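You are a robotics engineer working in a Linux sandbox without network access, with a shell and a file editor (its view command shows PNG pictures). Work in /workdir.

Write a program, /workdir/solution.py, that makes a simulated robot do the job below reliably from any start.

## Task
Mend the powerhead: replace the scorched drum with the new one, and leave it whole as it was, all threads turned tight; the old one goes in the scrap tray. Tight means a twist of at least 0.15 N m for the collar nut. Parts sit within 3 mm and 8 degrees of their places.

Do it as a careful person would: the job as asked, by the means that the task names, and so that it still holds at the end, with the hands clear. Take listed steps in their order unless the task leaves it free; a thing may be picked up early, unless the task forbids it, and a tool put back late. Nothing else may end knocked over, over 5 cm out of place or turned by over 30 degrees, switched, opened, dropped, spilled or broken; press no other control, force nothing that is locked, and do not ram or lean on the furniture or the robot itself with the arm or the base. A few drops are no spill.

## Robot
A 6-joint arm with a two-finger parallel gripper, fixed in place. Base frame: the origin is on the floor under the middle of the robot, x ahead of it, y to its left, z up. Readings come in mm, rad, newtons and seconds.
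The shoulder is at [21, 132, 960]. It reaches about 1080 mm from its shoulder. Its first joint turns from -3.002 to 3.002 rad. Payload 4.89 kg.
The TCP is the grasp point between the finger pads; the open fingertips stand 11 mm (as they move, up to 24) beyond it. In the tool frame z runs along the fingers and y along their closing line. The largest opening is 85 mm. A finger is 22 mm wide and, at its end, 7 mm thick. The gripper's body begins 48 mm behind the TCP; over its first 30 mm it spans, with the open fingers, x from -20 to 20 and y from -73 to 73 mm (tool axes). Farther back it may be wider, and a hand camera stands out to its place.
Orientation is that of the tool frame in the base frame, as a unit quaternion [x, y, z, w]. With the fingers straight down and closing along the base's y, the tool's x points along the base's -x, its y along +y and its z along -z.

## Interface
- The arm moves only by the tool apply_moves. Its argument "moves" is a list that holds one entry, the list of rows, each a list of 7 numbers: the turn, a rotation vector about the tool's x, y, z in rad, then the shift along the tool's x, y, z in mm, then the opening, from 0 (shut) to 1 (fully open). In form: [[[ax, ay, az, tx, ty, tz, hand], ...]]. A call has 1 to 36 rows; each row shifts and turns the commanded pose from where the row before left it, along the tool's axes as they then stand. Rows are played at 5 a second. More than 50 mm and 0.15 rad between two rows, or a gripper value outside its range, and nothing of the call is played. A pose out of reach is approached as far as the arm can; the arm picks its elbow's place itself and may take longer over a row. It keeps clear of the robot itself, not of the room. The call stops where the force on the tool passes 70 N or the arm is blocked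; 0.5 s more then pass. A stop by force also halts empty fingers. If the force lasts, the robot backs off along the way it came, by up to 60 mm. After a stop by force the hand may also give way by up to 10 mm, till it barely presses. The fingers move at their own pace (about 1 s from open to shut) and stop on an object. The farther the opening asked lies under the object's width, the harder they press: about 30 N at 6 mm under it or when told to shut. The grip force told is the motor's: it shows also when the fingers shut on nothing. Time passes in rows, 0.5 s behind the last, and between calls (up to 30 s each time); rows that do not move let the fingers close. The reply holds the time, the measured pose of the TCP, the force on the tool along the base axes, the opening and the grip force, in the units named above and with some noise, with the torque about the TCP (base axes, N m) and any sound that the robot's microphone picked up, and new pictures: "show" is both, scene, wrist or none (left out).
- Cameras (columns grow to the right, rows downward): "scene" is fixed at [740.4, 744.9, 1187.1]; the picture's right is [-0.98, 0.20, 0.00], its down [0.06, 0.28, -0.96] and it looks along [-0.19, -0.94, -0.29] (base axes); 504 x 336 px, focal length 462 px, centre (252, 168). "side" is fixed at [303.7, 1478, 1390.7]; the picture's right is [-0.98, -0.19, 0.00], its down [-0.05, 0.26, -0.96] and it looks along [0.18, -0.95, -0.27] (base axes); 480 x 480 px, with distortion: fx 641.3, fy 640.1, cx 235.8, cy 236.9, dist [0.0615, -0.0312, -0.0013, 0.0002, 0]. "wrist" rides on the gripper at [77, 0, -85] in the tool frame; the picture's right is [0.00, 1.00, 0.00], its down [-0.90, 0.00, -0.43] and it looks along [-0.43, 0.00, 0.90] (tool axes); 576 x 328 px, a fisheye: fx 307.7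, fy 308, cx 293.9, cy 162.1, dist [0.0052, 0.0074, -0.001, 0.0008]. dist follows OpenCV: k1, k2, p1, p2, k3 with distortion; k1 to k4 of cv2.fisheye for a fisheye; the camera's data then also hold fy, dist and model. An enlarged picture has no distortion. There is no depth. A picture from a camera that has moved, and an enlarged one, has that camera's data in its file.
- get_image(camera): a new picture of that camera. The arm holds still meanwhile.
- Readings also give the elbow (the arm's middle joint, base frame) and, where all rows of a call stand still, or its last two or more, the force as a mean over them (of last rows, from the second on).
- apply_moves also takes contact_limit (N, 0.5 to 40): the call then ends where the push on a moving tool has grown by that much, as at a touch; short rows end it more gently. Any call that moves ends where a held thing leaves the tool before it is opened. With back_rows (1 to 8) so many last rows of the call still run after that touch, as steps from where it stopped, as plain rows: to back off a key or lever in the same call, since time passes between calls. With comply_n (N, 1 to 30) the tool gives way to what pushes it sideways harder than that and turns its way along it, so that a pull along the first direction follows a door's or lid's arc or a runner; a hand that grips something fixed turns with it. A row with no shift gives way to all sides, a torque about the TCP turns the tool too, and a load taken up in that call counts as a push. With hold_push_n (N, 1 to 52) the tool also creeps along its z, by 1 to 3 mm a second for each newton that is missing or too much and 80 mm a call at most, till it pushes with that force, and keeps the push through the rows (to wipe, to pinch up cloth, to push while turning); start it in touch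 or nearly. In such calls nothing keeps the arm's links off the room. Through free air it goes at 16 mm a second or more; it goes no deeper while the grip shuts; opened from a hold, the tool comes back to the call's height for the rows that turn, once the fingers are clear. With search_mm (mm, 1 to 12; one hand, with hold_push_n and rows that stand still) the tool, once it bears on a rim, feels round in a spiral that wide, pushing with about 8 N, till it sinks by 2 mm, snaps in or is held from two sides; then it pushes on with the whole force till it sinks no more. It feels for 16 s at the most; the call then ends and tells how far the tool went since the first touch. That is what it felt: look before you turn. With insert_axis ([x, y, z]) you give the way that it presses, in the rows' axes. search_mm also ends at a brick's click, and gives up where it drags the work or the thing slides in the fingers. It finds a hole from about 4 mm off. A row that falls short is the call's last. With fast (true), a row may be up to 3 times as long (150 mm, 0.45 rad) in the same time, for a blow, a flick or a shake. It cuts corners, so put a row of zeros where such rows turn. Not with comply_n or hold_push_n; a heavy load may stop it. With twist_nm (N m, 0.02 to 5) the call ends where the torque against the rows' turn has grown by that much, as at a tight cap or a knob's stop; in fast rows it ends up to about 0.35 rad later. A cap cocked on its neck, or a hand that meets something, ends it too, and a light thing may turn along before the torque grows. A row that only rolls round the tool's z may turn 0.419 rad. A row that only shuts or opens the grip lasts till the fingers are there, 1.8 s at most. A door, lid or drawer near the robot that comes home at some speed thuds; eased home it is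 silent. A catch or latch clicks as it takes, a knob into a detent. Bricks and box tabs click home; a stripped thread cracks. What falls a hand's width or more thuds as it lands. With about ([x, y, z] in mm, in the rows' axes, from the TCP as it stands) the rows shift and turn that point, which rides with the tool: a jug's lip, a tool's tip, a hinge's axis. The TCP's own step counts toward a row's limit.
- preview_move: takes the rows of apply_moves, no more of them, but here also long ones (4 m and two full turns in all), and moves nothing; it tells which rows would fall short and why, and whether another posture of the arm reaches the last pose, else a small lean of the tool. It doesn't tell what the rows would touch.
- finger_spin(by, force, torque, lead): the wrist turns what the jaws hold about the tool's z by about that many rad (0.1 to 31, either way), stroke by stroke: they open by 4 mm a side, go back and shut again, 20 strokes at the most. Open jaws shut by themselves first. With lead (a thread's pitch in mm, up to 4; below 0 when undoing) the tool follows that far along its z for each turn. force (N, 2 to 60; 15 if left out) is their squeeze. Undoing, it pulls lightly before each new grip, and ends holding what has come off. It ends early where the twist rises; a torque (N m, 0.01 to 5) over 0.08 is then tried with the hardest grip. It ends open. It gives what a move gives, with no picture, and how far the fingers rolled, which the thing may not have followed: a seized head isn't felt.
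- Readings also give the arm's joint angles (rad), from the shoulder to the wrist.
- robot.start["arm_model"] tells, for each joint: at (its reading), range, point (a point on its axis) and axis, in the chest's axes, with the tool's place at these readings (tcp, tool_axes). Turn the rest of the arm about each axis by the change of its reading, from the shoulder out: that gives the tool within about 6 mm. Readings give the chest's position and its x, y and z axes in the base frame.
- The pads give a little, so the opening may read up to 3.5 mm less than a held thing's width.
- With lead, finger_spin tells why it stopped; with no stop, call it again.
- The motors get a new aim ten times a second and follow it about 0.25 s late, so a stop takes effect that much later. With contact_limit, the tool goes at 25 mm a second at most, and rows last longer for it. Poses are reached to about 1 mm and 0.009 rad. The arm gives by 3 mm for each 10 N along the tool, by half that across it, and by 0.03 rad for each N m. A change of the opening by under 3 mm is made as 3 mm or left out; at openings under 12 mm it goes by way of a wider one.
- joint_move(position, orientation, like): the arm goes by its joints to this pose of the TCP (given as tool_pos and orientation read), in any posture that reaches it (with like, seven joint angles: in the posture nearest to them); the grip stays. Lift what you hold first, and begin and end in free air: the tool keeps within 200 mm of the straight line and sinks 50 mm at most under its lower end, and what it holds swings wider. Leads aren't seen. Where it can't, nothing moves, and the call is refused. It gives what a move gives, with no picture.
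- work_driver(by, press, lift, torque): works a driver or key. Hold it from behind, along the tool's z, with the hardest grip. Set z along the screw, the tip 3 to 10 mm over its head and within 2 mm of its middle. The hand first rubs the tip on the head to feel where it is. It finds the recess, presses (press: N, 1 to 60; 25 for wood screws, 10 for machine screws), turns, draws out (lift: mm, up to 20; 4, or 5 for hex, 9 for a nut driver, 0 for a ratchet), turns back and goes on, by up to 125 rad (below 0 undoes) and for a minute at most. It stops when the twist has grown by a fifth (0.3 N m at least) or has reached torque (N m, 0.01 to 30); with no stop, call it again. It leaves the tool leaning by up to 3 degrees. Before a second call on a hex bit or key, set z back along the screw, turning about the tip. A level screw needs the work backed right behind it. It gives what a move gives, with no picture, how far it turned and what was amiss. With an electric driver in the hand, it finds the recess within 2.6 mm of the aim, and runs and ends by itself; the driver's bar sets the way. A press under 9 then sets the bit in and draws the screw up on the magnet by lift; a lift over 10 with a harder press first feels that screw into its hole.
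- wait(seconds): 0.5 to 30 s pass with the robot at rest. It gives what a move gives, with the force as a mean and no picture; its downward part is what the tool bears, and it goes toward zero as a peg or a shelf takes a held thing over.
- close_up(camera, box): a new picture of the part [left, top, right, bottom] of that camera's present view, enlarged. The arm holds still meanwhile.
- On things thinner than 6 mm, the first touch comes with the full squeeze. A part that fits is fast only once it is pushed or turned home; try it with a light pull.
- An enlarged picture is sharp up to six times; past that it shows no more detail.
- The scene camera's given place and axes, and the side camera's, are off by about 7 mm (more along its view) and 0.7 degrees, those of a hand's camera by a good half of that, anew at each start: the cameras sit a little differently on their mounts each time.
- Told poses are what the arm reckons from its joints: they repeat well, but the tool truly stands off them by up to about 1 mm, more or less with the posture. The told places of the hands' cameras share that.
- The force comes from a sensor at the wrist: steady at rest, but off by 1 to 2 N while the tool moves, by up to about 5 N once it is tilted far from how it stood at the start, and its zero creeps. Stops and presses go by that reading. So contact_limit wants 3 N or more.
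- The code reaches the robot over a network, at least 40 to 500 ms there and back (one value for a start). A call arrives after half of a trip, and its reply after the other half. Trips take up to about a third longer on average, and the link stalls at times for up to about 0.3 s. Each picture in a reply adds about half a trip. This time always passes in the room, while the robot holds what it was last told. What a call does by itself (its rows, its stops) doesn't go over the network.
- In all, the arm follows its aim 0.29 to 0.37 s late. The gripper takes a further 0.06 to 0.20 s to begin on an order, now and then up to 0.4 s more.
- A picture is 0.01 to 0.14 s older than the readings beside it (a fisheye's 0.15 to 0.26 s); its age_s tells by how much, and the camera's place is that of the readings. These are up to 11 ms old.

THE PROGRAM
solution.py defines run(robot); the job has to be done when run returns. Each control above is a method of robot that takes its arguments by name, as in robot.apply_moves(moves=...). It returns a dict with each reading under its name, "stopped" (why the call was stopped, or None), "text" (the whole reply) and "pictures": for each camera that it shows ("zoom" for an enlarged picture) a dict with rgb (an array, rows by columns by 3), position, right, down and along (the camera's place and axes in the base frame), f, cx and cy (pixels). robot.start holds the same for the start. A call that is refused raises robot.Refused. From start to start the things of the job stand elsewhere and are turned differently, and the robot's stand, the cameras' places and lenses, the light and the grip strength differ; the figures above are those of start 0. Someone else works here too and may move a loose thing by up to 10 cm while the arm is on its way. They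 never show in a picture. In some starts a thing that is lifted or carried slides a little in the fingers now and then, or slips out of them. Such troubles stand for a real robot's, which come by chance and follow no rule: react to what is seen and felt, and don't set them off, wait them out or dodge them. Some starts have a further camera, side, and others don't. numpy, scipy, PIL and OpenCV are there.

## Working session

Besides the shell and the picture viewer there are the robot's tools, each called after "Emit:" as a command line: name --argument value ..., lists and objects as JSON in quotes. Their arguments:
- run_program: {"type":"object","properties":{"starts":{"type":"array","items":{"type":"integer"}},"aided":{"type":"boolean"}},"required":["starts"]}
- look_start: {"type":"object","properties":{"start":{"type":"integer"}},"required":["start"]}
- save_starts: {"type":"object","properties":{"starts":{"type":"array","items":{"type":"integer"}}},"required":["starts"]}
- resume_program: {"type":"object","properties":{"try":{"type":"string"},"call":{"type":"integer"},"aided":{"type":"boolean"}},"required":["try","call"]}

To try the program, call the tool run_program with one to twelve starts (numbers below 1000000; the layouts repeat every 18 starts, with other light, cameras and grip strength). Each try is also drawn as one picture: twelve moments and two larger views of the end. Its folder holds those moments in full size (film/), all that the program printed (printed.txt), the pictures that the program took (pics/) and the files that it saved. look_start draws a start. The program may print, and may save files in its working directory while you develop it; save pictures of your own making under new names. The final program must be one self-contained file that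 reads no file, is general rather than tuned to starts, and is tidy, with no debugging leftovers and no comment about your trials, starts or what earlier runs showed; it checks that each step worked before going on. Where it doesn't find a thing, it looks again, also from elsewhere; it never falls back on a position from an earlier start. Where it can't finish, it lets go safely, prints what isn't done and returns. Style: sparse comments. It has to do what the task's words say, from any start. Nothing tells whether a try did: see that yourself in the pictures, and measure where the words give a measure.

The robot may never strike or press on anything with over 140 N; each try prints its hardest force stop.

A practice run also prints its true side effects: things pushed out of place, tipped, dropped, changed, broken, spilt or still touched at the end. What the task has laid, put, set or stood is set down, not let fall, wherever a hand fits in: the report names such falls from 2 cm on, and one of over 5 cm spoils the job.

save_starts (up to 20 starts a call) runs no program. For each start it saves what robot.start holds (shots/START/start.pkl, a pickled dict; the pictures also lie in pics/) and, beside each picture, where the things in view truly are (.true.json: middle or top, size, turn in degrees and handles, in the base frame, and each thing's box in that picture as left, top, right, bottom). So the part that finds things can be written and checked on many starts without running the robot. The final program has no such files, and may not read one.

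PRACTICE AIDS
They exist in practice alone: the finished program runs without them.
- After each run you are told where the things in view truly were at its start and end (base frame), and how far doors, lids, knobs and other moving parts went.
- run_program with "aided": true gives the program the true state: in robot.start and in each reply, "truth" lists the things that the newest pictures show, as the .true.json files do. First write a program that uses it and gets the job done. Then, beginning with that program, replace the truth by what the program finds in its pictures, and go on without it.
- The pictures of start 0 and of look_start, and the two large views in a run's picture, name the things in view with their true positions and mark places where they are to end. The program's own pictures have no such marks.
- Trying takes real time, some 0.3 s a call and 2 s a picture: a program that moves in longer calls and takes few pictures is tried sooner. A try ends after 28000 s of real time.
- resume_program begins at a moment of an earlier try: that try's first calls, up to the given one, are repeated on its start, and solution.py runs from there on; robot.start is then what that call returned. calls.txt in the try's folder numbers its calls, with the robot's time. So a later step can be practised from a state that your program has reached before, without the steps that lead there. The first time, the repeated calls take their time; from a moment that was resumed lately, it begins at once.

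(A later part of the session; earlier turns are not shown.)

```bash
cd /workdir && ls && wc -l src/*.py && cat build.py && cat src/a_vision.py
```

```text
build.py
dev
old
pics
runs
shots
solution.py
src
start0
  325 src/a_vision.py
  177 src/b_arm.py
  167 src/c_bench.py
  284 src/d_find.py
   38 src/dbg.py
  235 src/e_handle.py
  269 src/f_job.py
 1495 total
"""build.py [final|dbg] [DROPS=n] [extra src files]"""
import sys,re
dbg=len(sys.argv)<2 or sys.argv[1]!='final'
extra=[a for a in sys.argv[2:] if '=' not in a]
parts=['a_vision.py']+(['dbg.py'] if dbg else [])+['b_arm.py','c_bench.py','d_find.py','e_handle.py','f_job.py']+extra
s=''.join(open('/workdir/src/'+p).read() for p in parts)
for a in sys.argv[2:]:
    if '=' in a: k,v=a.split('='); s=re.sub(rf'^{k} = .*$',f'{k} = {v}  #DBG',s,1,re.M)
if not dbg: s=''.join(l for l in s.splitlines(True) if '#DBG' not in l)
open('/workdir/solution.py','w').write(s); compile(s,'s','exec'); print(len(s.splitlines()),'lines')
"""Replace the scorched clutch drum of the powerhead. Lengths are in mm, angles in rad."""
from dataclasses import dataclass

import cv2
import numpy as np
from scipy.ndimage import maximum_filter1d
from scipy.optimize import least_squares, minimize
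from scipy.spatial.transform import Rotation as Rot

UP = np.array([0., 0., 1.])
SIXTH = np.pi / 3


class Trouble(Exception):
    """A step did not work."""


class Retry(Trouble):
    """A step did not work, but can be begun again."""


class Slipped(Retry):
    """The held part left the fingers."""


def turn(angle):
    c, s = np.cos(angle), np.sin(angle)
    return np.array([[c, -s, 0], [s, c, 0], [0, 0, 1.]])


def nearest(angle, to, period=2 * np.pi):
    return to + (angle - to + period / 2) % period - period / 2


def apart(a, b):
    return float(np.hypot(a[0] - b[0], a[1] - b[1]))


def level(point, z):
    return np.array([point[0], point[1], z], float)


def fan(middle, half, step):
    n = int(np.ceil(half / step))
    return middle + np.arange(-n, n + 1) * step


def circle(diameter, sides=24, at=(0, 0)):
    a = (np.arange(sides) + 0.5) * 2 * np.pi / sides
    return diameter / 2 * np.column_stack([np.cos(a), np.sin(a)]) + at


def hexagon(flats):
    return circle(flats * 2 / np.sqrt(3), 6)


def oblong(length, width, at=(0, 0)):
    return np.array([[1, 1], [-1, 1], [-1, -1], [1, -1]]) * [length / 2, width / 2] + at


# ---------------------------------------------------------------- seeing

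class View:
    """A picture with its camera, corrected by the measured error of the mount."""

    def __init__(self, pic, mount=np.zeros(6)):
        self.pic = pic
        axes = np.array([pic['right'], pic['down'], pic['along']], float)
        self.pos = np.asarray(pic['position'], float) + mount[:3] @ axes
        self.axes = Rot.from_rotvec(mount[3:]).as_matrix() @ axes

    def pixel(self, points):
        pic = self.pic
        x, y, z = np.moveaxis((points - self.pos) @ self.axes.T, -1, 0)
        if pic.get('model') == 'fisheye':
            r = np.hypot(x, y) + 1e-9
            t = np.arctan2(r, z)
            k = t * np.polyval([*pic['dist'][::-1], 1], t * t) / r
        else:
            k = 1 / np.maximum(z, 1e-3)
        return np.stack([pic['cx'] + pic['f'] * k * x, pic['cy'] + pic.get('fy', pic['f']) * k * y], -1)

    def shows(self, points):
        q = self.pixel(points)
        return bool((q > 4).all() and (q < np.array(self.pic['rgb'].shape[1::-1]) - 4).all())

    def plan(self, centre, half, res):
        """The level plane round centre as seen from straight above, at res pixels a mm."""
        n = int(round(half * res))
        steps = np.arange(-n, n + 1) / res
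        grid = np.stack([*np.meshgrid(steps, steps), np.zeros((2 * n + 1,) * 2)], -1)
        q = (self.pixel(grid + centre) - 0.5).astype(np.float32)
        rgb = self.pic['rgb'].astype(np.float32)
        density = min(np.linalg.norm(q[n, n + 1] - q[n, n]), 12)
        if density > 1.3:
            rgb = cv2.GaussianBlur(rgb, (0, 0), 0.45 * density)
        image = cv2.remap(rgb, q[..., 0], q[..., 1], cv2.INTER_LINEAR, borderMode=cv2.BORDER_REPLICATE)
        return image, ((q > 0) & (q < np.array(rgb.shape[1::-1]) - 1)).all(-1)


def rim(corners, z=0., facing=False, spacing=0.2):
    """An outline: edge points as x, y, z, outward heading, and whether they show only on the camera's side."""
    sides = []
    for p, q in zip(corners, np.roll(corners, -1, 0)):
        n = max(round(np.linalg.norm(q - p) / spacing), 1)
        rest = np.tile([z, np.arctan2(p[0] - q[0], q[1] - p[1]), facing], (n, 1))
        sides.append(np.column_stack([p + (q - p) * (np.arange(n)[:, None] + 0.5) / n, rest]))
    return np.vstack(sides)


def ring(diameter, z=0., facing=False):
    return rim(circle(diameter, int(diameter * 16)), z, facing)


def join(*outlines):
    return np.vstack(outlines)


def heading(angles):
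    return np.column_stack([np.cos(angles), np.sin(angles), np.zeros(len(angles))])


def edge_field(image, seen):
    """Edge directions as doubled-angle vectors, about 1 long on every clear edge."""
    soft = cv2.GaussianBlur(np.sqrt(image + 8), (0, 0), 1.2)
    gx, gy = cv2.Sobel(soft, -1, 1, 0) / 8, cv2.Sobel(soft, -1, 0, 1) / 8
    xx, yy, xy = (gx * gx).sum(-1), (gy * gy).sum(-1), (gx * gy).sum(-1)
    size = np.sqrt(xx + yy) + 1e-6
    weight = seen / (size * np.hypot(cv2.dilate(size, np.ones((7, 7), np.uint8)), 0.06))
    return np.dstack([(xx - yy) * weight, 2 * xy * weight]).astype(np.float32)


def sketch(points, tangents, eye):
    """Where edge points fall on the level plane through the origin, and their doubled-angle normals."""
    a, b = (p[:, :2] - (eye - p)[:, :2] * (p[:, 2] / (eye - p)[:, 2])[:, None] for p in (points, points + 0.1 * tangents))
    run = (b - a) @ [1, 1j] + 1e-9
    normals = -run * run / abs(run) / abs(run).sum()
    return a, np.column_stack([normals.real, normals.imag])


def stencil(outline, yaw, eye):
    points, outward = outline[:, :3] @ turn(yaw).T, heading(outline[:, 3] + yaw)
    sight = eye - points
    keep = (outline[:, 4] == 0) | ((sight * outward).sum(1) > 0.2 * np.hypot(sight[:, 0], sight[:, 1]))
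    return sketch(points[keep], np.cross(UP, outward[keep]), eye)


def kernel(xy, vectors, n):
    out = np.zeros((2 * n + 1, 2 * n + 1, 2), np.float32)
    cell, frac = np.divmod(xy + n, 1)
    cell = cell.astype(int)
    for dx, dy in ((0, 0), (0, 1), (1, 0), (1, 1)):
        share = np.abs((1 - dx - frac[:, 0]) * (1 - dy - frac[:, 1]))
        np.add.at(out, (cell[:, 1] + dy, cell[:, 0] + dx), vectors * share[:, None])
    return out


def vertex(a, b, c):
    return float(np.clip(0.5 * (a - c) / min(a - 2 * b + c, -1e-9), -1, 1))


@dataclass
class Fit:
    pos: np.ndarray
    yaw: float
    score: float


def best(fits):
    return max(fits, key=lambda fit: fit.score)


def match(view, outline, centre, span, res, yaws=(0.,)):
    """Where, within span of centre and at its height, the outline lies best on the picture's edges."""
    stencils = [stencil(outline, yaw, view.pos - centre) for yaw in yaws]
    n, m = int(max(np.abs(xy).max() for xy, _ in stencils) * res) + 2, int(span * res) + 1
    field = edge_field(*view.plan(centre, (n + m) / res, res))
    maps = np.array([cv2.matchTemplate(field, kernel(xy * res, normals, n), cv2.TM_CCORR) for xy, normals in stencils])
    inner = maps[:, 1:-1, 1:-1]
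    k, j, i = np.add(np.unravel_index(inner.argmax(), inner.shape), (0, 1, 1))
    shift = np.array([i - m + vertex(*maps[k, j, i - 1:i + 2]), j - m + vertex(*maps[k, j - 1:j + 2, i]), 0])
    yaw = yaws[k]
    if 0 < k < len(yaws) - 1:
        yaw += vertex(*maps[k - 1:k + 2, j - 1:j + 2, i - 1:i + 2].max((1, 2))) * (yaws[1] - yaws[0])
    return Fit(centre + shift / res, float(yaw), float(maps[k, j, i]))


def measure(view, outline, centre, span, yaw=0., slack=0., res=6.):
    """A coarse match, then a fine one; the yaw is sought within slack."""
    size = np.abs(outline[:, :2]).max()
    step = min(0.1, 3 / res / size * 2)
    fit = match(view, outline, centre, span, res / 3, fan(yaw, slack, step))
    return match(view, outline, fit.pos, 5 / res, res, fan(fit.yaw, step if slack else 0, step / 4))


def along_sight(view, points, z):
    away = points - view.pos
    return view.pos + away * (z - view.pos[2]) / away[..., 2:]


def patches(mask, centre, res):
    """Middle and area of each patch in the mask of a plan, the largest first."""
    mask = cv2.morphologyEx(mask.astype(np.uint8), cv2.MORPH_OPEN, np.ones((3, 3)))
    count, _, stats, middles = cv2.connectedComponentsWithStats(mask)
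    found = [(centre + np.append((middles[k] - len(mask) // 2) / res, 0), stats[k, cv2.CC_STAT_AREA] / res ** 2)
             for k in range(1, count)]
    return sorted(found, key=lambda patch: -patch[1])


def biggest_patch(view, tone, centre, half, res):
    image, seen = view.plan(centre, half, res)
    return (patches(tone(*np.moveaxis(image, -1, 0)) & seen, centre, res) or [(centre, 0.)])[0]


def red(r, g, b):
    return (r > 1.9 * g + 10) & (r > 1.7 * b + 10)


def green(r, g, b):
    return (g > 1.08 * r + 2) & (g > b + 2)


def blue(r, g, b):
    return (b > 1.08 * r + 2) & (b > 1.04 * g)


def changes(before, after, centre, known, res=0.8):
    """Patches round centre where two pictures from one place differ, outside the known clouds of points."""
    (old, seen), (new, _) = (view.plan(centre, 230, res) for view in (before, after))
    old, new = (cv2.GaussianBlur(np.sqrt(image + 8), (0, 0), 1.2) for image in (old, new))
    new *= np.median(old[seen] / new[seen], axis=0)
    near = np.ones((3, 3))
    mask = (np.maximum(new - cv2.dilate(old, near), cv2.erode(old, near) - new).max(-1) > 0.7) & seen
    mask = cv2.morphologyEx(mask.astype(np.uint8), cv2.MORPH_CLOSE, np.ones((5, 5)))
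    for cloud in known:
        hull = cv2.convexHull(((along_sight(after, cloud, centre[2]) - centre)[:, :2] * res + len(mask) // 2).astype(np.int32))
        cv2.polylines(cv2.fillConvexPoly(mask, hull, 0), [hull], True, 0, 9)
    return patches(mask, centre, res)


class Shape:
    """Upright prisms (corners, top, bottom): the solid ones less the hollow ones."""

    def __init__(self, solid, hollow):
        self.solid, self.hollow = solid, hollow
        self.cloud = join(*(rim(corners, z, spacing=16) for corners, *ends in solid for z in ends))[:, :3]
        self.middle = (self.cloud.min(0) + self.cloud.max(0)) / 2
        self.size = np.linalg.norm(self.cloud - self.middle, axis=1).max()
        self.faces = [[(rim(c, spacing=1e9), top, bottom) for c, top, bottom in prisms] for prisms in (solid, hollow)]
        spacing, edges = self.size / 16, []
        for corners, top, bottom in solid + hollow:
            for z in (top, bottom):
                loop = rim(corners, z, spacing=spacing)
                out = heading(loop[:, 3])
                real = sum(self.holds(loop[:, :3] + a * out + b * UP) for a in (-0.1, 0.1) for b in (-0.1, 0.1)) % 2 == 1
                edges.append(np.hstack([loop[:, :3], np.cross(UP, out), 0 * out, 0 * out])[real])
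            outs = heading(rim(corners, spacing=1e9)[:, 3])
            for corner, a, b in zip(corners, outs, np.roll(outs, 1, 0)):
                line = np.array([level(corner, z) for z in np.arange(bottom + spacing / 2, top, spacing)]).reshape(-1, 3)
                line = line[self.holds(line - 0.1 * (a + b)) != self.holds(line + 0.1 * (a + b))]
                smooth = a @ b > 0.9
                edges.append(np.hstack([line, np.tile([*UP, *(a * smooth), *(b * smooth)], (len(line), 1))]))
        self.edges = np.vstack(edges)

    def holds(self, points, margin=0.):
        def within(prisms, margin):
            inside = np.zeros(points.shape[:-1], bool)
            for sides, top, bottom in prisms:
                out = heading(sides[:, 3])
                between = (points[..., 2] < top - margin) & (points[..., 2] > bottom + margin)
                inside[between] |= (points[between] @ out.T < (sides[:, :3] * out).sum(1) - margin).all(-1)
            return inside

        return within(self.faces[0], margin) & ~within(self.faces[1], -margin)

    def showing(self, axes, eye):
        """Points and tangents of the edges seen from eye, about the middle of the turned shape."""
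        eye = eye @ axes + self.middle
        points, tangents, a, b = np.split(self.edges, 4, axis=1)
        sight = eye - points
        sight /= np.linalg.norm(sight, axis=1)[:, None]
        keep = (a * sight).sum(1) * (b * sight).sum(1) <= 0
        rays = points[keep] + np.geomspace(0.03, 1.8, 14)[:, None, None] * self.size * sight[keep]
        keep[keep] = ~self.holds(rays, 0.05).any(0)
        return (points[keep] - self.middle) @ axes.T, tangents[keep] @ axes.T


def locate(views, shape, centre, span, attitudes):
    """Score, middle and axes of the shape, however it lies, from several views."""
    res = 14 / shape.size
    n, m = 30, int(1.7 * span * res)
    fields = {k: [edge_field(*view.plan(centre, (n + m) / res, k * res)) for view in views] for k in (1, 2, 4)}
    eyes = [view.pos - centre for view in views]
    across = fan(0, span, 1 / res)
    grid = np.stack(np.meshgrid(across, across, fan(0, 0.7 * span, 2 / res)), -1).reshape(-1, 3)
    cells = [np.clip(np.rint((along_sight(view, centre + grid, centre[2]) - centre)[:, :2] * res) + m, 0, 2 * m).astype(int)
             @ [1, 2 * m + 1] for view in views]
    guesses = []
    for axes in attitudes:
        total = 0
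        for eye, field, cell in zip(eyes, fields[1], cells):
            xy, normals = sketch(*shape.showing(axes, eye), eye)
            total = total + cv2.matchTemplate(field, kernel(xy * res, normals, n), cv2.TM_CCORR).ravel()[cell]
        guesses.append((total.max(), grid[total.argmax()], axes))

    def polish(offset, axes, k):
        edges = [shape.showing(axes, eye - offset) for eye in eyes]

        def cost(x):
            twist, total = Rot.from_rotvec(x[3:] / shape.size).as_matrix().T, 0
            for (points, tangents), eye, field in zip(edges, eyes, fields[k]):
                xy, normals = sketch(points @ twist + offset + x[:3], tangents @ twist, eye)
                cell = (xy * k * res + len(field) // 2).astype(np.float32)
                total -= (cv2.remap(field, cell[None], None, cv2.INTER_LINEAR)[0] * normals).sum()
            return total / len(views)

        simplex = np.vstack([np.zeros(6), np.eye(6)]) * 2 / (k * res)
        found = minimize(cost, simplex[0], method='Nelder-Mead', options=dict(initial_simplex=simplex, xatol=0.05, fatol=1e-3))
        return -found.fun, offset + found.x[:3], Rot.from_rotvec(found.x[3:] / shape.size).as_matrix() @ axes

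    for count, k in ((20, 1), (10, 2), (4, 4), (1, 4)):
        guesses = [polish(offset, axes, k) for _, offset, axes in sorted(guesses, key=lambda guess: -guess[0])[:count]]
    score, offset, axes = guesses[0]
    return score, centre + offset, axes
```

```bash
cd /workdir && cat src/b_arm.py src/c_bench.py
```

```text
# ---------------------------------------------------------------- moving

FULL_OPEN = 85.
NO_LEAN = np.zeros(3)


def tool_axes(yaw, lean=NO_LEAN):
    """Fingers down and the camera's side towards yaw, then tipped by the rotation vector lean."""
    return Rot.from_rotvec(lean).as_matrix() @ turn(yaw) @ np.diag([1., -1., -1.])


def yaw_and_lean(axes):
    hinge = np.cross(-UP, axes[:, 2])
    lean = hinge * np.arctan2(np.linalg.norm(hinge), -axes[2, 2]) / max(np.linalg.norm(hinge), 1e-9)
    x = Rot.from_rotvec(-lean).apply(axes[:, 0])
    return np.arctan2(x[1], x[0]), lean


def tip_length(opening):
    return float(np.interp(opening, [0, 20, 30, 40, 55, 70, 85], [23.8, 24.1, 23.5, 22.4, 19.8, 16, 11]))


def hand_cloud(*openings):
    """Points on the hand's surface, in the tool's axes."""
    points = [(*xy, z) for z, size in ((-95, 78), (-140, 78), (-190, 80), (-240, 120)) for xy in circle(size, 10)]
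    points += [(x, y, z) for x, half, z in ((96, 17, -90), (70, 17, -78), (-58, 22, -84), (20, 24, -48), (-20, 24, -48))
               for y in (-half, 0, half)]
    for opening in openings:
        tip, half = tip_length(opening), opening / 2
        finger = [(11, half + out, tip - back) for out, back in ((0, 0), (7, 0), (0, 12), (8, 12), (0, 25), (12, 25))]
        finger += [(18, half + 14, tip - 36), (18, half + 32, tip - 40), (20, 63 + 0.24 * half, -50)]
        points += [(a * x, b * y, z) for x, y, z in finger for a in (-1, 0, 1) for b in (-1, 1)]
    return np.array(points, float)


class Arm:
    """A pose is seven numbers: the TCP, the yaw (not wrapped) and the lean."""

    def __init__(self, robot):
        self.robot = robot
        self.read(robot.start)
        self.aim = self.pose.copy()
        self.opening = FULL_OPEN
        self.mount = np.zeros(6)
        self.lens = robot.start['pictures']['wrist']
        self.lens_pos = (self.lens['position'] - self.pos) @ self.axes
        self.lens_axes = View(self.lens).axes @ self.axes

        model = robot.start['arm_model']
        points, side = np.array(model['point']), np.array(model['axis'][1])
        radial = np.cross(side, UP)
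        self.shoulder = points[0] + robot.start['chest position']
        self.offset = (model['tcp'] - points[0]) @ side
        self.span = sum(np.linalg.norm(np.cross(points[k + 1] - points[k], side)) for k in (2, 3)) - 12
        self.hand_length = np.linalg.norm(np.cross(model['tcp'] - points[5], radial))
        self.wrist_length = (points[6] - points[5]) @ radial
        self.roll_range = min(model['range'][6][1], -model['range'][6][0]) - 0.22

    def read(self, reply):
        self.pos = np.array(reply['tool_pos'], float)
        self.axes = Rot.from_quat(reply['orientation']).as_matrix()
        self.force = np.array(reply.get('mean force', reply['ft_force']), float)
        self.torque = np.array(reply['torque'], float)
        self.width = reply['gripper_width']
        self.stopped = reply['stopped'] or ''
        yaw, lean = yaw_and_lean(self.axes)
        joints = reply['joint angles']
        self.yaw = nearest(yaw, np.pi + joints[0] - joints[6])
        self.pose = np.array([*self.pos, self.yaw, *lean])
        self.reply = reply  #DBG

    def bearing(self, pos):
        away = pos - self.shoulder
        return np.arctan2(away[1], away[0]) - np.arcsin(self.offset / np.hypot(away[0], away[1]))

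    def yaw_limits(self, pos):
        middle = np.pi + self.bearing(pos)
        return middle - self.roll_range, middle + self.roll_range

    def reaches(self, pos, lean=NO_LEAN):
        fingers = Rot.from_rotvec(lean).apply(-UP)
        wrist = pos - self.hand_length * fingers
        radial = turn(self.bearing(wrist))[:, 0]
        link = np.cross(np.cross(fingers, radial), fingers)
        away = wrist - self.wrist_length * link / np.linalg.norm(link) - self.shoulder
        return np.hypot(away @ radial, away[2]) < self.span

    def within_reach(self, pos):
        while not self.reaches(pos):
            pos = pos + 10 * level(self.shoulder - pos, 0) / apart(self.shoulder, pos)
        return pos

    def play(self, rows, **options):
        rows = [[float(x) for x in row[:6]] + [float(row[6]) / FULL_OPEN] for row in rows]
        for k in range(0, len(rows), 36):
            self.read(self.robot.apply_moves(moves=[rows[k:k + 36]], **options))
            trace(self, len(rows), options, k + 36 >= len(rows))  #DBG
            if self.stopped:
                break
        if self.stopped or np.linalg.norm(self.pos - self.aim[:3]) > 8:
            self.aim = self.pose.copy()
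        if 'left the tool' in self.stopped:
            raise Slipped('a part slipped out of the fingers')

    def still(self, count=1):
        return [[0] * 6 + [self.opening]] * count

    def follow(self, poses, step=45., touch=None, rest=1):
        """Go straight from pose to pose. With touch, stop at that force and tell whether it did."""
        start = self.aim if touch else self.aim + 0.4 * (self.pose - self.aim)
        rows = []
        for a, b in zip([start, *poses], poses):
            way = b - a
            count = int(np.ceil(max(np.linalg.norm(way[:3]) / step, (abs(way[3]) + np.linalg.norm(way[4:])) / 0.14, 1)))
            frames = [tool_axes(p[3], p[4:]) for p in np.linspace(a, b, count + 1)]
            rows += [[*Rot.from_matrix(r.T @ s).as_rotvec(), *(way[:3] @ r / count), self.opening]
                     for r, s in zip(frames, frames[1:])]
        self.aim = poses[-1].copy()
        if touch:
            self.play(rows, contact_limit=float(touch))
            return bool(self.stopped)
        rows = sabotage(self, rows)  #DBG
        self.play(rows + self.still(rest))
        if self.stopped:
            raise Retry(f'the arm was stopped on its way ({self.stopped})')
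        return False

    def move(self, pos, yaw=None, **options):
        return self.follow([np.array([*pos, self.aim[3] if yaw is None else yaw, *self.aim[4:]])], **options)

    def shift(self, by, **options):
        return self.move(self.aim[:3] + by, **options)

    def settle(self, pos=None, within=0.35):
        """Correct the aim until the readings agree with it."""
        if pos is not None:
            self.aim[:3] = pos
        for attempt in range(7):
            miss = self.aim[:3] - self.pos
            twist = Rot.from_matrix(self.axes.T @ tool_axes(self.aim[3], self.aim[4:])).as_rotvec()
            if max(np.hypot(*miss[:2]), abs(miss[2]) / 1.5, np.abs(twist).max() * 45) < within + 0.03 * attempt:
                return
            gain = 0.9 if np.linalg.norm(miss) > 1.2 else 0.6
            self.play([[*(0.5 * twist), *(gain * miss @ self.axes), self.opening]])

    def roll_rows(self, angle, rise=0., step=0.41):
        count = int(np.ceil(abs(angle) / step))
        self.aim[2:4] += rise, angle
        return [[0, 0, -angle / count, 0, 0, -rise / count, self.opening] for _ in range(count)]

    def roll_to(self, yaw):
        self.play(self.roll_rows(yaw - self.aim[3]) + self.still())

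    def fingers(self, opening):
        self.opening = float(np.clip(opening, 0, FULL_OPEN))
        self.play(self.still(2))

    def view(self, reply, name):
        self.read(reply)
        note_truth(reply, self)  #DBG
        return View({**reply['pictures'][name], 'position': self.pos + self.axes @ self.lens_pos}, self.mount)

    def picture(self):
        return self.view(self.robot.get_image(camera='wrist'), 'wrist')

    def close_up(self, point, radius):
        right, down, along = self.lens_axes @ self.axes.T
        eye = View({**self.lens, 'position': self.pos + self.axes @ self.lens_pos,
                    'right': right, 'down': down, 'along': along}, self.mount)
        size = np.array(self.lens['rgb'].shape[1::-1])
        half = max(radius * self.lens['f'] / np.linalg.norm(point - eye.pos), 45)
        middle = np.clip(eye.pixel(point), 12, size - 12)
        sides = np.minimum(half, np.minimum(middle, size - middle))
        box = [int(x) for x in (*(middle - sides), *(middle + sides))]
        return self.view(self.robot.close_up(camera='wrist', box=box), 'zoom')


# ---------------------------------------------------------------- the powerhead and its parts

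# The powerhead's frame: u from the crankshaft towards the studs, v towards the leaflet, z above the bench.
STUDS = (77., 125.)
STUD_TOP = 144.
SHAFT_TOP = 126.3
HUB_TOP = 114.
BLOCK = (13.8, 0., 146.)
BOARD_TOP = 10.
TRAY_RIM, TRAY_FLOOR = 28., 4.
FRONT_EDGE = -112.
BENCH_GUESS = 720.
STATIONS = (-270, -120, 30, 180, 330, 480)
THREAD = 7.6
PITCH = 1.25
TIGHT = 0.3

# Blocks: the ranges of u, v and z, and a radius by which they are widened.
POWERHEAD_BLOCKS = [
    (-900, 900, -200, 400, -30, 0, 0), (-88, 168, -73, 73, 0, 12, 0), (-50, 130, -70, 70, 0, 40, 0),
    (-58, 147, -55, 55, 0, 85, 0), (48, 82, -72, -55, 0, 72, 0), (0, 78, 55, 90, 0, 80, 0),
    (-51, -45, -46, 46, 0, 106, 0), (-51, 60, 40, 46, 0, 106, 0), (58, 141, -26, 45, 0, 106, 0),
    (0, 0, 0, 0, 0, 100, 29), (0, 0, 0, 0, 0, SHAFT_TOP, 5), *((u, u, 0, 0, 0, STUD_TOP, 4) for u in STUDS),
    (-85, -58, -36, 36, 30, 72, 0), (-130, -130, -26, 26, 41, 59, 9), *((-130, -85, v, v, 41, 59, 9) for v in (-26, 26))]
LEAFLET_BLOCKS = [(u, 345, v + z / 3, 400, z, z + 45, 0) for u, v in ((-170, 90), (-255, 175)) for z in range(0, 270, 45)]
BOARD_BLOCKS = [(-80, 80, -50, 50, 0, BOARD_TOP, 0), (-64, -38, 3, 46, 0, 18, 0), *((u, u, -23, -23, 0, 16, 3) for u in (-50, 0))]
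TRAY_BLOCKS = [(-65, 65, -55, 55, 0, TRAY_FLOOR, 0), *((u, u, -54, 54, 0, TRAY_RIM, 2) for u in (-63, 63)),
               *((-64, 64, v, v, 0, TRAY_RIM, 2) for v in (-53, 53))]

SLOTS = [oblong(2.65, 48, at=(7 * k, 0)) for k in (-1, 0, 1)]
LABEL = rim(oblong(46, 12))
VENTS = join(*map(rim, SLOTS))
NUT_FACE = join(rim(hexagon(19)), ring(8.6))
COVER_FACE = join(LABEL, VENTS + [-46.7, 0, -14, 0, 0])
COVER_WHOLE = join(COVER_FACE, rim(oblong(194, 92, at=(32.2, 0)), -14))
SHAFT_END = join(ring(7.4), ring(10, -1.3))
TRAY = join(rim(oblong(130, 110)), rim(oblong(124, 104)))
BOARD = rim(oblong(160, 100))


class Frame:
    def __init__(self, origin, yaw):
        self.origin, self.yaw = origin, yaw

    def at(self, u, v, z=0.):
        return self.origin + turn(self.yaw) @ [u, v, z]

    def local(self, points):
        return (points - self.origin) @ turn(self.yaw)


class Obstacles:
    """Groups of blocks, each in a frame of its own."""

    def __init__(self, groups):
        self.groups = [(frame, np.array(blocks, float).T) for frame, blocks in groups]
        self.bottoms, self.tops = (np.concatenate([b[k] + frame.origin[2] for frame, b in self.groups]) for k in (4, 5))

    def beside(self, points):
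        """Level distance from each point to each block."""
        distances = []
        for frame, (u0, u1, v0, v1, _, _, radius) in self.groups:
            u, v = frame.local(points).T[:2, :, None]
            distances.append(np.hypot(u - np.clip(u, u0, u1), v - np.clip(v, v0, v1)) - radius)
        return np.maximum(np.hstack(distances), 0)

    def gaps(self, points):
        z = points[:, 2:]
        return np.hypot(self.beside(points), z - np.clip(z, self.bottoms, self.tops)).min(1)

    def floors(self, points, margin=0.):
        return np.where(self.beside(points) <= margin, self.tops, self.tops[0]).max(1)

    def overhang(self, points):
        return ((self.beside(points) < 8) & (self.bottoms > points[:, 2].max())).any()

    def support(self, place, radius):
        """Height of what a thing of that radius would lie on."""
        return np.median(self.floors(place + 0.8 * radius * heading(fan(0, 2.5, 1))))


@dataclass(eq=False)
class Part:
    name: str
    outline: np.ndarray
    shape: Shape
    width: float            # between the fingers
    depth: float            # how far below its top the fingertips go
    seat: float             # height of its top when fitted
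    period: float = 0.      # turn after which it looks the same; 0 if round
    reversible: bool = False
    ahead: float = 0.       # from its top's middle to where it is gripped
    home: np.ndarray = None
    pos: np.ndarray = None  # its top's middle, as last seen
    axes: np.ndarray = None
    lost: bool = False

    def __post_init__(self):
        self.height = -self.shape.cloud[:, 2].min()
        self.radius = np.hypot(*self.outline[:, :2].T).max()

    @property
    def yaw(self):
        return np.arctan2(self.axes[1, 0], self.axes[0, 0])

    @property
    def upright(self):
        return self.axes[2, 2] > np.cos(0.12)

    def put(self, pos, yaw):
        self.pos, self.axes = np.array(pos), turn(yaw)

    def cloud(self):
        return self.pos + self.shape.cloud @ self.axes.T

    def grip_point(self):
        return self.pos + self.axes @ [self.ahead, 0, tip_length(self.width) - self.depth]

    def grip_turns(self):
        """The tool's yaws, from the part's own, at which the fingers meet it squarely."""
        return np.array([0, np.pi]) if self.ahead else np.pi / 2 + np.arange(0, 6.2, self.period or SIXTH / 2)

    def blocks(self):
        return [(*corners[:, 0].take([1, 0]), *corners[:, 1].take([2, 0]), bottom, top, 0) if len(corners) == 4
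                else (0, 0, 0, 0, bottom, top, np.hypot(*corners[0])) for corners, top, bottom in self.shape.solid]

    def attitudes(self):
        """Ways to lie, about a quarter of a radian apart."""
        most = 1.1 if self.ahead else np.pi / 2 if self.reversible else np.pi
        spins = np.arange(0, self.period - 0.01, SIXTH / 3) if self.period else [0.]
        return [Rot.from_rotvec(tilt * hinge).as_matrix() @ turn(spin) for tilt in np.arange(0, most + 0.01, np.pi / 12)
                for hinge in heading(np.linspace(0, 2 * np.pi, max(round(22 * np.sin(tilt)), 1), endpoint=False))
                for spin in spins]


def make_nut():
    shape = Shape([(hexagon(19), 0, -11.5), (circle(24), -11.5, -13)], [(circle(8.6), 1, -14)])
    return Part('collar nut', join(NUT_FACE, ring(24, -11.5, True)), shape, 19, 10, 145, SIXTH)


def make_cover():
    marks = [(oblong(46, 12), 1, -0.3), *((slot + [-46.7, 0], -13, -14.3) for slot in SLOTS),
             *((circle(9, at=(u - BLOCK[0], 0)), -13, -20) for u in STUDS)]
    shape = Shape([(oblong(52, 26), 0, -14), (oblong(194, 92, at=(32.2, 0)), -14, -40)], marks)
    return Part('clutch cover', COVER_FACE, shape, 26, 12, BLOCK[2], 2 * np.pi, ahead=14)


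def make_collar():
    shape = Shape([(circle(18), 0, -11)], [(circle(11), 1, -12)])
    return Part('retaining collar', join(ring(18), ring(11), ring(18, -11, True)), shape, 18, 6.2, 128, reversible=True)


def make_washer():
    shape = Shape([(circle(30), 0, -5.5)], [(circle(27), 1, -3.5), (circle(11), 1, -7)])
    return Part('cup washer', join(ring(29.7), ring(27), ring(11, -3.5)), shape, 30, 4.8, 120.4)


def make_sprocket():
    shape = Shape([(circle(36), 0, -9)], [(hexagon(21.8), 1, -10)])
    return Part('rim sprocket', join(ring(36), rim(hexagon(21.8))), shape, 36, 8, 113, SIXTH, reversible=True)


def make_drum(name):
    shape = Shape([(hexagon(21), 0, -10), (circle(68), -10, -27.5)], [(circle(16.8), 1, -28), (circle(62), -13, -28)])
    return Part(name, join(rim(hexagon(20.9)), ring(16.9), ring(68, -10)[::3]), shape, 21, 9.2, HUB_TOP, SIXTH)
```

```bash
cd /workdir && cat src/d_find.py src/dbg.py
```

```text
# ---------------------------------------------------------------- finding things

class Workplace:
    """Knows where things are, looks for them, and takes the hand among them."""

    def __init__(self, robot):
        self.robot = robot
        self.arm = Arm(robot)
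        self.frame = self.board = self.tray = self.shaft = self.studs = None
        self.nuts = [make_nut(), make_nut()]
        self.cover, self.collar, self.washer, self.sprocket = make_cover(), make_collar(), make_washer(), make_sprocket()
        self.old_drum, self.new_drum = make_drum('scorched drum'), make_drum('new drum')
        self.parts = [*self.nuts, self.cover, self.collar, self.washer, self.sprocket, self.old_drum, self.new_drum]
        self.held = None
        self.grasp = self.grasp_axes = None
        self.earlier = {}

    @property
    def front(self):
        """The tool's yaw with the camera on the side away from the leaflet."""
        return self.frame.yaw - np.pi / 2

    def z(self, height):
        return self.frame.origin[2] + height

    def known(self, but=None):
        return [part for part in self.parts if part.pos is not None and not part.lost and part not in (but, self.held)]

    def obstacles(self, but=None, leaflet=False):
        groups = [(self.frame, POWERHEAD_BLOCKS + (LEAFLET_BLOCKS if leaflet else []))]
        groups += [group for group in ((self.board, BOARD_BLOCKS), (self.tray, TRAY_BLOCKS)) if group[0]]
        return Obstacles(groups + [(Frame(part.pos, part.yaw), part.blocks()) for part in self.known(but)])

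    def load(self):
        """Points on the held part, in the tool's axes."""
        return self.grasp + self.held.shape.cloud @ self.grasp_axes.T if self.held else np.zeros((0, 3))

    def safe_heights(self, poses):
        things = self.obstacles()
        cloud = join(hand_cloud(self.arm.opening, self.arm.width), self.load())
        margin = 12 if self.held and self.held is not self.cover else 20
        clouds = [cloud @ tool_axes(pose[3], pose[4:]).T for pose in poses]
        return np.array([(things.floors(pose[:3] + c, 14) - c[:, 2]).max() + margin for pose, c in zip(poses, clouds)])

    def travel(self, pos, yaw, lean=NO_LEAN):
        """Go over whatever is in the way; a part is carried no higher than that needs."""
        arm = self.arm
        goal = np.array([*pos, yaw, *lean])
        stride = 25 if self.held else 40
        count = int(max(apart(arm.aim, pos) / stride, np.linalg.norm(goal[3:] - arm.aim[3:]) / 0.13))
        way = np.linspace(arm.aim, goal, count + 2) if count else np.zeros((0, 7))
        if count:
            need = maximum_filter1d(self.safe_heights(way), 3)
            floor = slice(None, None, count + 1 if self.held else 1)
            need[floor] = np.maximum(need, way[:, 2])[floor]
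            way[:, 2] = np.minimum(np.maximum.accumulate(need), np.maximum.accumulate(need[::-1])[::-1])
        arm.follow([*way, goal], step=35 if self.held else 45, rest=2)

    def viewpoint(self, pos):
        pos = self.arm.within_reach(pos)
        return self.arm.within_reach(level(pos, max(pos[2], *self.safe_heights([np.array([*pos, self.front, *NO_LEAN])]))))

    # ---- the powerhead

    def places_to_try(self):
        middle = level(self.arm.shoulder, BENCH_GUESS + 100)
        pics = self.robot.start['pictures']
        patches = [biggest_patch(View(pics[name]), red, middle, 1100, 0.2) for name in ('scene', 'wrist', 'side') if name in pics]
        places = [place for place, area in patches if area > 6000]
        return places + [middle + turn(a) @ [650, 0, 0] for a in (0, -0.7, 0.7, -1.4, 1.4, -2.1, 2.1)]

    def find_powerhead(self):
        arm = self.arm
        height = max(arm.pos[2], BENCH_GUESS + 340)
        for place in self.places_to_try():
            for _ in range(2):
                away = level(place - arm.shoulder, 0)
                distance = np.linalg.norm(away)
                stand = arm.shoulder + away * np.clip(distance - 40, 420, 780) / distance
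                arm.move(level(stand, height), np.pi + np.arctan2(away[1], away[0]), rest=2)
                view = arm.picture()
                middle, area = biggest_patch(view, red, level(place, BENCH_GUESS + 132), 350, 0.5)
                if area < 8000:
                    break
                fit = best(match(view, COVER_WHOLE, along_sight(view, middle, BENCH_GUESS + BLOCK[2] + dz), 70, 0.6,
                                 fan(0, np.pi, 0.05)) for dz in (-30, 0, 30))
                fit = best(match(view, COVER_WHOLE, along_sight(view, fit.pos, fit.pos[2] + dz), 4, 1.5,
                                 fan(fit.yaw, 0.04, 0.01)) for dz in range(-20, 21, 4))
                show('overview', fit)  #DBG
                if fit.score > 0.4:
                    yaw = nearest(fit.yaw, arm.yaw + np.pi / 2)
                    self.frame = Frame(fit.pos - turn(yaw) @ BLOCK, yaw)
                    return
                place = middle
        raise Trouble('the powerhead was not found')

    def feel_height(self):
        arm, block = self.arm, self.frame.at(*BLOCK)
        arm.opening = 17.
        arm.move(level(block, arm.pos[2]), self.front)
        arm.move(block + UP * 50)
        if not arm.move(block - UP * 5, step=4, touch=4):
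            raise Trouble('the cover was not felt')
        arm.shift(UP * 3)
        arm.shift(-UP * 6, step=1, touch=3)
        self.frame.origin[2] = arm.pos[2] - tip_length(arm.width) - BLOCK[2]

    def calibrate(self):
        """Find the error of the camera's mount, and the nuts, from views all round the cover."""
        arm, frame = self.arm, self.frame
        outlines = [LABEL, VENTS, NUT_FACE, NUT_FACE]
        marks = np.array([frame.at(*BLOCK), frame.at(-32.9, 0, 132)] + [frame.at(u, 0, 145) for u in STUDS])
        yaws = [frame.yaw] * 4
        pics = []
        arm.shift(UP * 26)
        arm.opening = FULL_OPEN
        for u, z, quarters, radius in ((0, 196, 0, 60), (45, 196, -1, 70), (45, 280, 0, 105), (45, 196, 1, 70), (100, 196, 0, 55)):
            arm.move(frame.at(u, 0, z), self.front + quarters * np.pi / 2, rest=2)
            pics.append(arm.close_up(frame.at(u, 0, 140), radius).pic)

        def sharpness(mount):
            view = View(pics[0], mount)
            return sum(match(view, outlines[k], marks[k], 14, 3, fan(frame.yaw, 0.02, 0.01)).score for k in (0, 1))

        mount = max((np.array([0, 0, d, 0, 0, 0.]) for d in range(-15, 16, 3)), key=sharpness)
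        for span in (14, 3, 1.5):
            sightings = []
            for pic in pics:
                view = View(pic, mount)
                for k, outline in enumerate(outlines):
                    if view.shows(marks[k] + outline[:, :3] @ turn(frame.yaw).T):
                        slack = SIXTH / 2 if k > 1 and span > 2 else 0.02
                        fit = measure(view, outline, marks[k], span, yaws[k], slack)
                        if fit.score > 0.45:
                            sightings.append((pic, k, view.pixel(fit.pos), fit))

            def misses(x):
                points = marks + np.column_stack([x[6:].reshape(-1, 2), np.zeros(4)])
                errors = [(View(pic, x[:6]).pixel(points[k]) - pixel) * np.linalg.norm(points[k] - pic['position'])
                          / pic['f'] / 0.1 for pic, k, pixel, _ in sightings]
                return np.concatenate([*errors, x[:3] / 4, x[3:6] / 0.008])

            if len(sightings) < 7 or len({k for _, k, _, _ in sightings}) < 4:
                raise Trouble('the cover and its nuts could not be made out')
            solved = least_squares(misses, np.append(mount, np.zeros(8)), loss='soft_l1', x_scale='jac')
            mount = solved.x[:6]
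            marks[:, :2] += solved.x[6:].reshape(-1, 2)
            yaws = [best(s[3] for s in sightings if s[1] == k).yaw for k in range(4)]
            note('calib', mount[:3], np.degrees(mount[3:]), len(sightings), 'rms', np.sqrt(np.mean(solved.fun[:-6] ** 2)) * 0.1, np.array([s[3].score for s in sightings]))  #DBG
        if np.median(np.abs(solved.fun)) > 2.5 or abs(apart(marks[2], marks[3]) - 48) > 1.5:
            raise Trouble('the views of the cover do not agree')
        arm.mount = mount
        line = marks[3] - marks[1]
        yaw = nearest(np.arctan2(line[1], line[0]), frame.yaw)
        self.frame = Frame(level(marks[2:].mean(0) - turn(yaw) @ [np.mean(STUDS), 0, 0], frame.origin[2]), yaw)
        DBG['frame'] = self.frame  #DBG
        note('frame', self.frame.origin, np.degrees(yaw), [loc(m) for m in marks])  #DBG
        pickle.dump((self.frame.origin, yaw, mount, marks), open('calib.pkl', 'wb'))  #DBG
        self.studs = marks[2:]
        self.shaft = self.frame.at(0, 0)
        for nut, place, nut_yaw in zip(self.nuts, self.studs, yaws[2:]):
            nut.put(place, nut_yaw)
        self.cover.put(marks[0], yaw)
        for part in (self.collar, self.washer, self.sprocket, self.old_drum):
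            part.put(self.frame.at(0, 0, part.seat), yaw)

    def measure_shaft(self):
        top = level(self.shaft, self.z(SHAFT_TOP))
        self.arm.opening = 50.
        for height in (45, 60, 35):
            self.travel(top + UP * height, self.front)
            fit = measure(self.arm.close_up(top, 16), SHAFT_END, top, 3, res=9)
            show('shaft', fit)  #DBG
            if fit.score > 0.4:
                self.shaft = fit.pos
                return
        raise Trouble('the crankshaft was not made out')

    # ---- the bench

    def look_from(self, u):
        if not self.held:
            self.arm.opening = FULL_OPEN
        self.travel(self.arm.within_reach(self.frame.at(u, -40, 240)), self.front)
        return self.arm.picture()

    def survey(self, stations):
        """Keep pictures of the bench, to tell later where something has come to lie."""
        for u in stations:
            self.earlier[u] = self.look_from(u)

    def find_board(self):
        fit = best(measure(self.earlier[u], BOARD, self.frame.at(290, 0, BOARD_TOP), 110, self.frame.yaw, 0.6, 2)
                   for u in (180, 330))
        show('board', fit)  #DBG
        if fit.score > 0.4:
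            self.board = Frame(level(fit.pos, self.z(0)), fit.yaw)

    def upright_match(self, part, view, u):
        return match(view, part.outline, self.frame.at(u, 0, part.height), 110, 1.5, fan(0, part.period / 2, 0.12))

    def find_new_drum(self):
        drum = self.new_drum
        fit = best(self.upright_match(drum, view, u) for u, view in self.earlier.items())
        show('new drum', fit)  #DBG
        drum.put(fit.pos, fit.yaw)
        drum.lost = fit.score < 0.35

    def sight_tray(self, view):
        around = level(self.tray.origin if self.tray else view.pos, self.z(TRAY_RIM))
        middle, area = biggest_patch(view, green, around, 220, 0.5)
        if area < 2500:
            return False
        fit = measure(view, TRAY, middle, 45, self.frame.yaw, np.pi / 2, 2)
        show(f'tray {area}', fit, 'scrap tray')  #DBG
        if fit.score > 0.3:
            self.tray = Frame(level(fit.pos, self.z(0)), fit.yaw)
        return fit.score > 0.3

    def find_tray(self):
        if not any(self.sight_tray(self.look_from(u)) for u in STATIONS):
            raise Trouble('the scrap tray was not found')

    def see(self, part, span, slack=SIXTH / 2):
        view = self.arm.close_up(part.pos, part.radius + span + 6)
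        return measure(view, part.outline, part.pos, span, part.yaw, min(slack, part.period / 2))

    def leads(self, part):
        """Places where the part may lie, the likeliest first."""
        things = self.obstacles(part)
        last = level(part.pos, things.support(part.pos, part.radius) + part.height / 2)
        yield last + level(part.axes @ part.shape.middle, 0)
        for u in sorted(self.earlier, key=lambda u: abs(u - self.frame.local(last)[0])):
            view = self.look_from(u)
            found = changes(self.earlier[u], view, self.frame.at(u, 0), [other.cloud() for other in self.known(part)])
            note('changes', u, [(loc(p), int(a)) for p, a in found[:6]])  #DBG
            for middle, area in found[:3]:
                if area > part.radius ** 2:
                    ray = np.linspace(view.pos, middle, 120)
                    yield ray[np.argmax(things.gaps(ray) < max(part.height / 2, 5))]
            fit = self.upright_match(part, view, u)
            if fit.score > 0.4:
                yield fit.pos + turn(fit.yaw) @ part.shape.middle

    def inspect(self, part, place):
        """Look at a place from three sides, and tell whether the part is there."""
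        arm, frame, shape = self.arm, self.frame, part.shape
        things, span = self.obstacles(part), 30 + shape.size / 4
        u, v, z = frame.local(place)
        arm.opening = FULL_OPEN
        stands = [self.viewpoint(frame.at(u + du, min(v + dv, 55), z + 70 + 1.2 * shape.size))
                  for du, dv in ((-65, 50), (0, -30), (65, 50), (-90, -30), (90, -30), (0, 60))]

        def hidden(stand):
            eye = stand + tool_axes(self.front) @ arm.lens_pos
            return bool(things.gaps(np.linspace(place + 8 * UP, eye, 40)[3:]).min() == 0)

        views = []
        for stand in sorted(stands, key=hidden)[:3]:
            self.travel(stand, self.front)
            views.append(arm.close_up(place, shape.size + span))
        score, middle, axes = locate(views, shape, place, span, part.attitudes())
        note('inspect', part.name, DBG['shots'], 'at', loc(place), f's={score:.2f}', loc(middle), 'tilt', round(np.degrees(np.arccos(axes[2, 2]))), true(part.name))  #DBG
        if score < 0.4 or any(np.linalg.norm(other.cloud().mean(0) - middle) < 3 for other in self.known(part)):
            return False
        if part.reversible and axes[2, 2] < 0:
            axes = axes * [1, -1, -1]
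        part.pos, part.axes = middle - axes @ shape.middle, axes
        if part.upright:
            resting = things.support(middle, part.radius) + part.height
            part.put(level(part.pos, resting) if abs(part.pos[2] - resting) < 2.5 else part.pos, part.yaw)
        return True

    def search(self, part):
        tried = []
        for place in self.leads(part):
            if all(np.linalg.norm(place - other) > 18 for other in tried):
                if self.inspect(part, place):
                    part.lost = False
                    return
                tried.append(place)
        raise Trouble(f'the {part.name} was not found')


import pickle, sys, json  #DBG
DROPS = 0  #DBG
DBG = dict(frame=None, n=0, shots=0, truth=None, fire=False, left=0)  #DBG
np.set_printoptions(suppress=True, precision=2, linewidth=200)  #DBG
def note(*a):  #DBG
    with open('log.txt', 'a') as f: print(*a, file=f)  #DBG
def loc(p):  #DBG
    F = DBG['frame']  #DBG
    return np.round(p if F is None else F.local(np.array(p[:3])), 1)  #DBG
def trace(arm, n, options, last):  #DBG
    r = arm.reply  #DBG
    if DBG['fire'] and last:  #DBG
        DBG['fire'] = False; arm.stopped = 'FORCED: left the tool'; arm.opening = 0.  #DBG
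    extra = {k: v for k, v in r.items() if k not in ('time_s','tool_pos','orientation','ft_force','torque','gripper_width','grip_force','joint angles','elbow','chest position','chest axes','text','pictures','truth','stopped','arm_model','mean force') and not k.startswith(('joints allow','stopped in'))}  #DBG
    fr = sys._getframe(2); names = []  #DBG
    while fr and len(names) < 2:  #DBG
        if fr.f_code.co_name not in ('follow', 'move', 'shift', '<genexpr>'): names.append(fr.f_code.co_name)  #DBG
        fr = fr.f_back  #DBG
    note(f"  [{r['time_s']:.0f}] {'<'.join(names)} n={n} {list(options.values()) or ''} p={loc(arm.pos)} d={np.round(loc(arm.aim) - loc(arm.pos), 1)} yaw={np.degrees(arm.yaw):.0f} f={arm.force} tz={arm.torque[2]} w={arm.width} {arm.stopped[:48]} {extra or ''}")  #DBG
def note_truth(reply, arm):  #DBG
    DBG['shots'] += 1  #DBG
    DBG['truth'] = reply.get('truth')  #DBG
    with open('cams.txt', 'a') as f: print(json.dumps([DBG['shots'], list(reply['pictures']), list(arm.pos + arm.axes @ arm.lens_pos), DBG['truth']]), file=f)  #DBG
def true(name):  #DBG
    return ' '.join(f"T{loc(np.array(t['centre']))} y{t['yaw']:.0f} t{t['tilt']} z{t['foot_top_z']}" for t in DBG['truth'] or [] if t['name'] == name and 'centre' in t)  #DBG
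def show(tag, fit, name=''):  #DBG
    note(f"{tag} #{DBG['shots']}: {loc(fit.pos)} yaw={np.degrees(fit.yaw):.1f} s={fit.score:.2f} {true(name)}")  #DBG
def plan_drops(robot):  #DBG
    DBG['rng'] = np.random.default_rng(int(abs(robot.start['pictures']['wrist']['rgb'].astype(int).sum())))  #DBG
    DBG['left'] = DROPS  #DBG
def sabotage(arm, rows):  #DBG
    job = DBG.get('job')  #DBG
    if DBG['left'] and job.held and len(rows) > 9 and sys._getframe(3).f_code.co_name != 'rescue' and sys._getframe(4).f_code.co_name != 'rescue' and DBG['rng'].random() < 0.45:  #DBG
        k = int(DBG['rng'].integers(1, len(rows) - 3))  #DBG
        DBG['left'] -= 1; DBG['fire'] = True  #DBG
        return rows[:k] + [row[:6] + [min(job.held.width + 25, 85)] for row in rows[k:k + 4]]  #DBG
    return rows  #DBG
```

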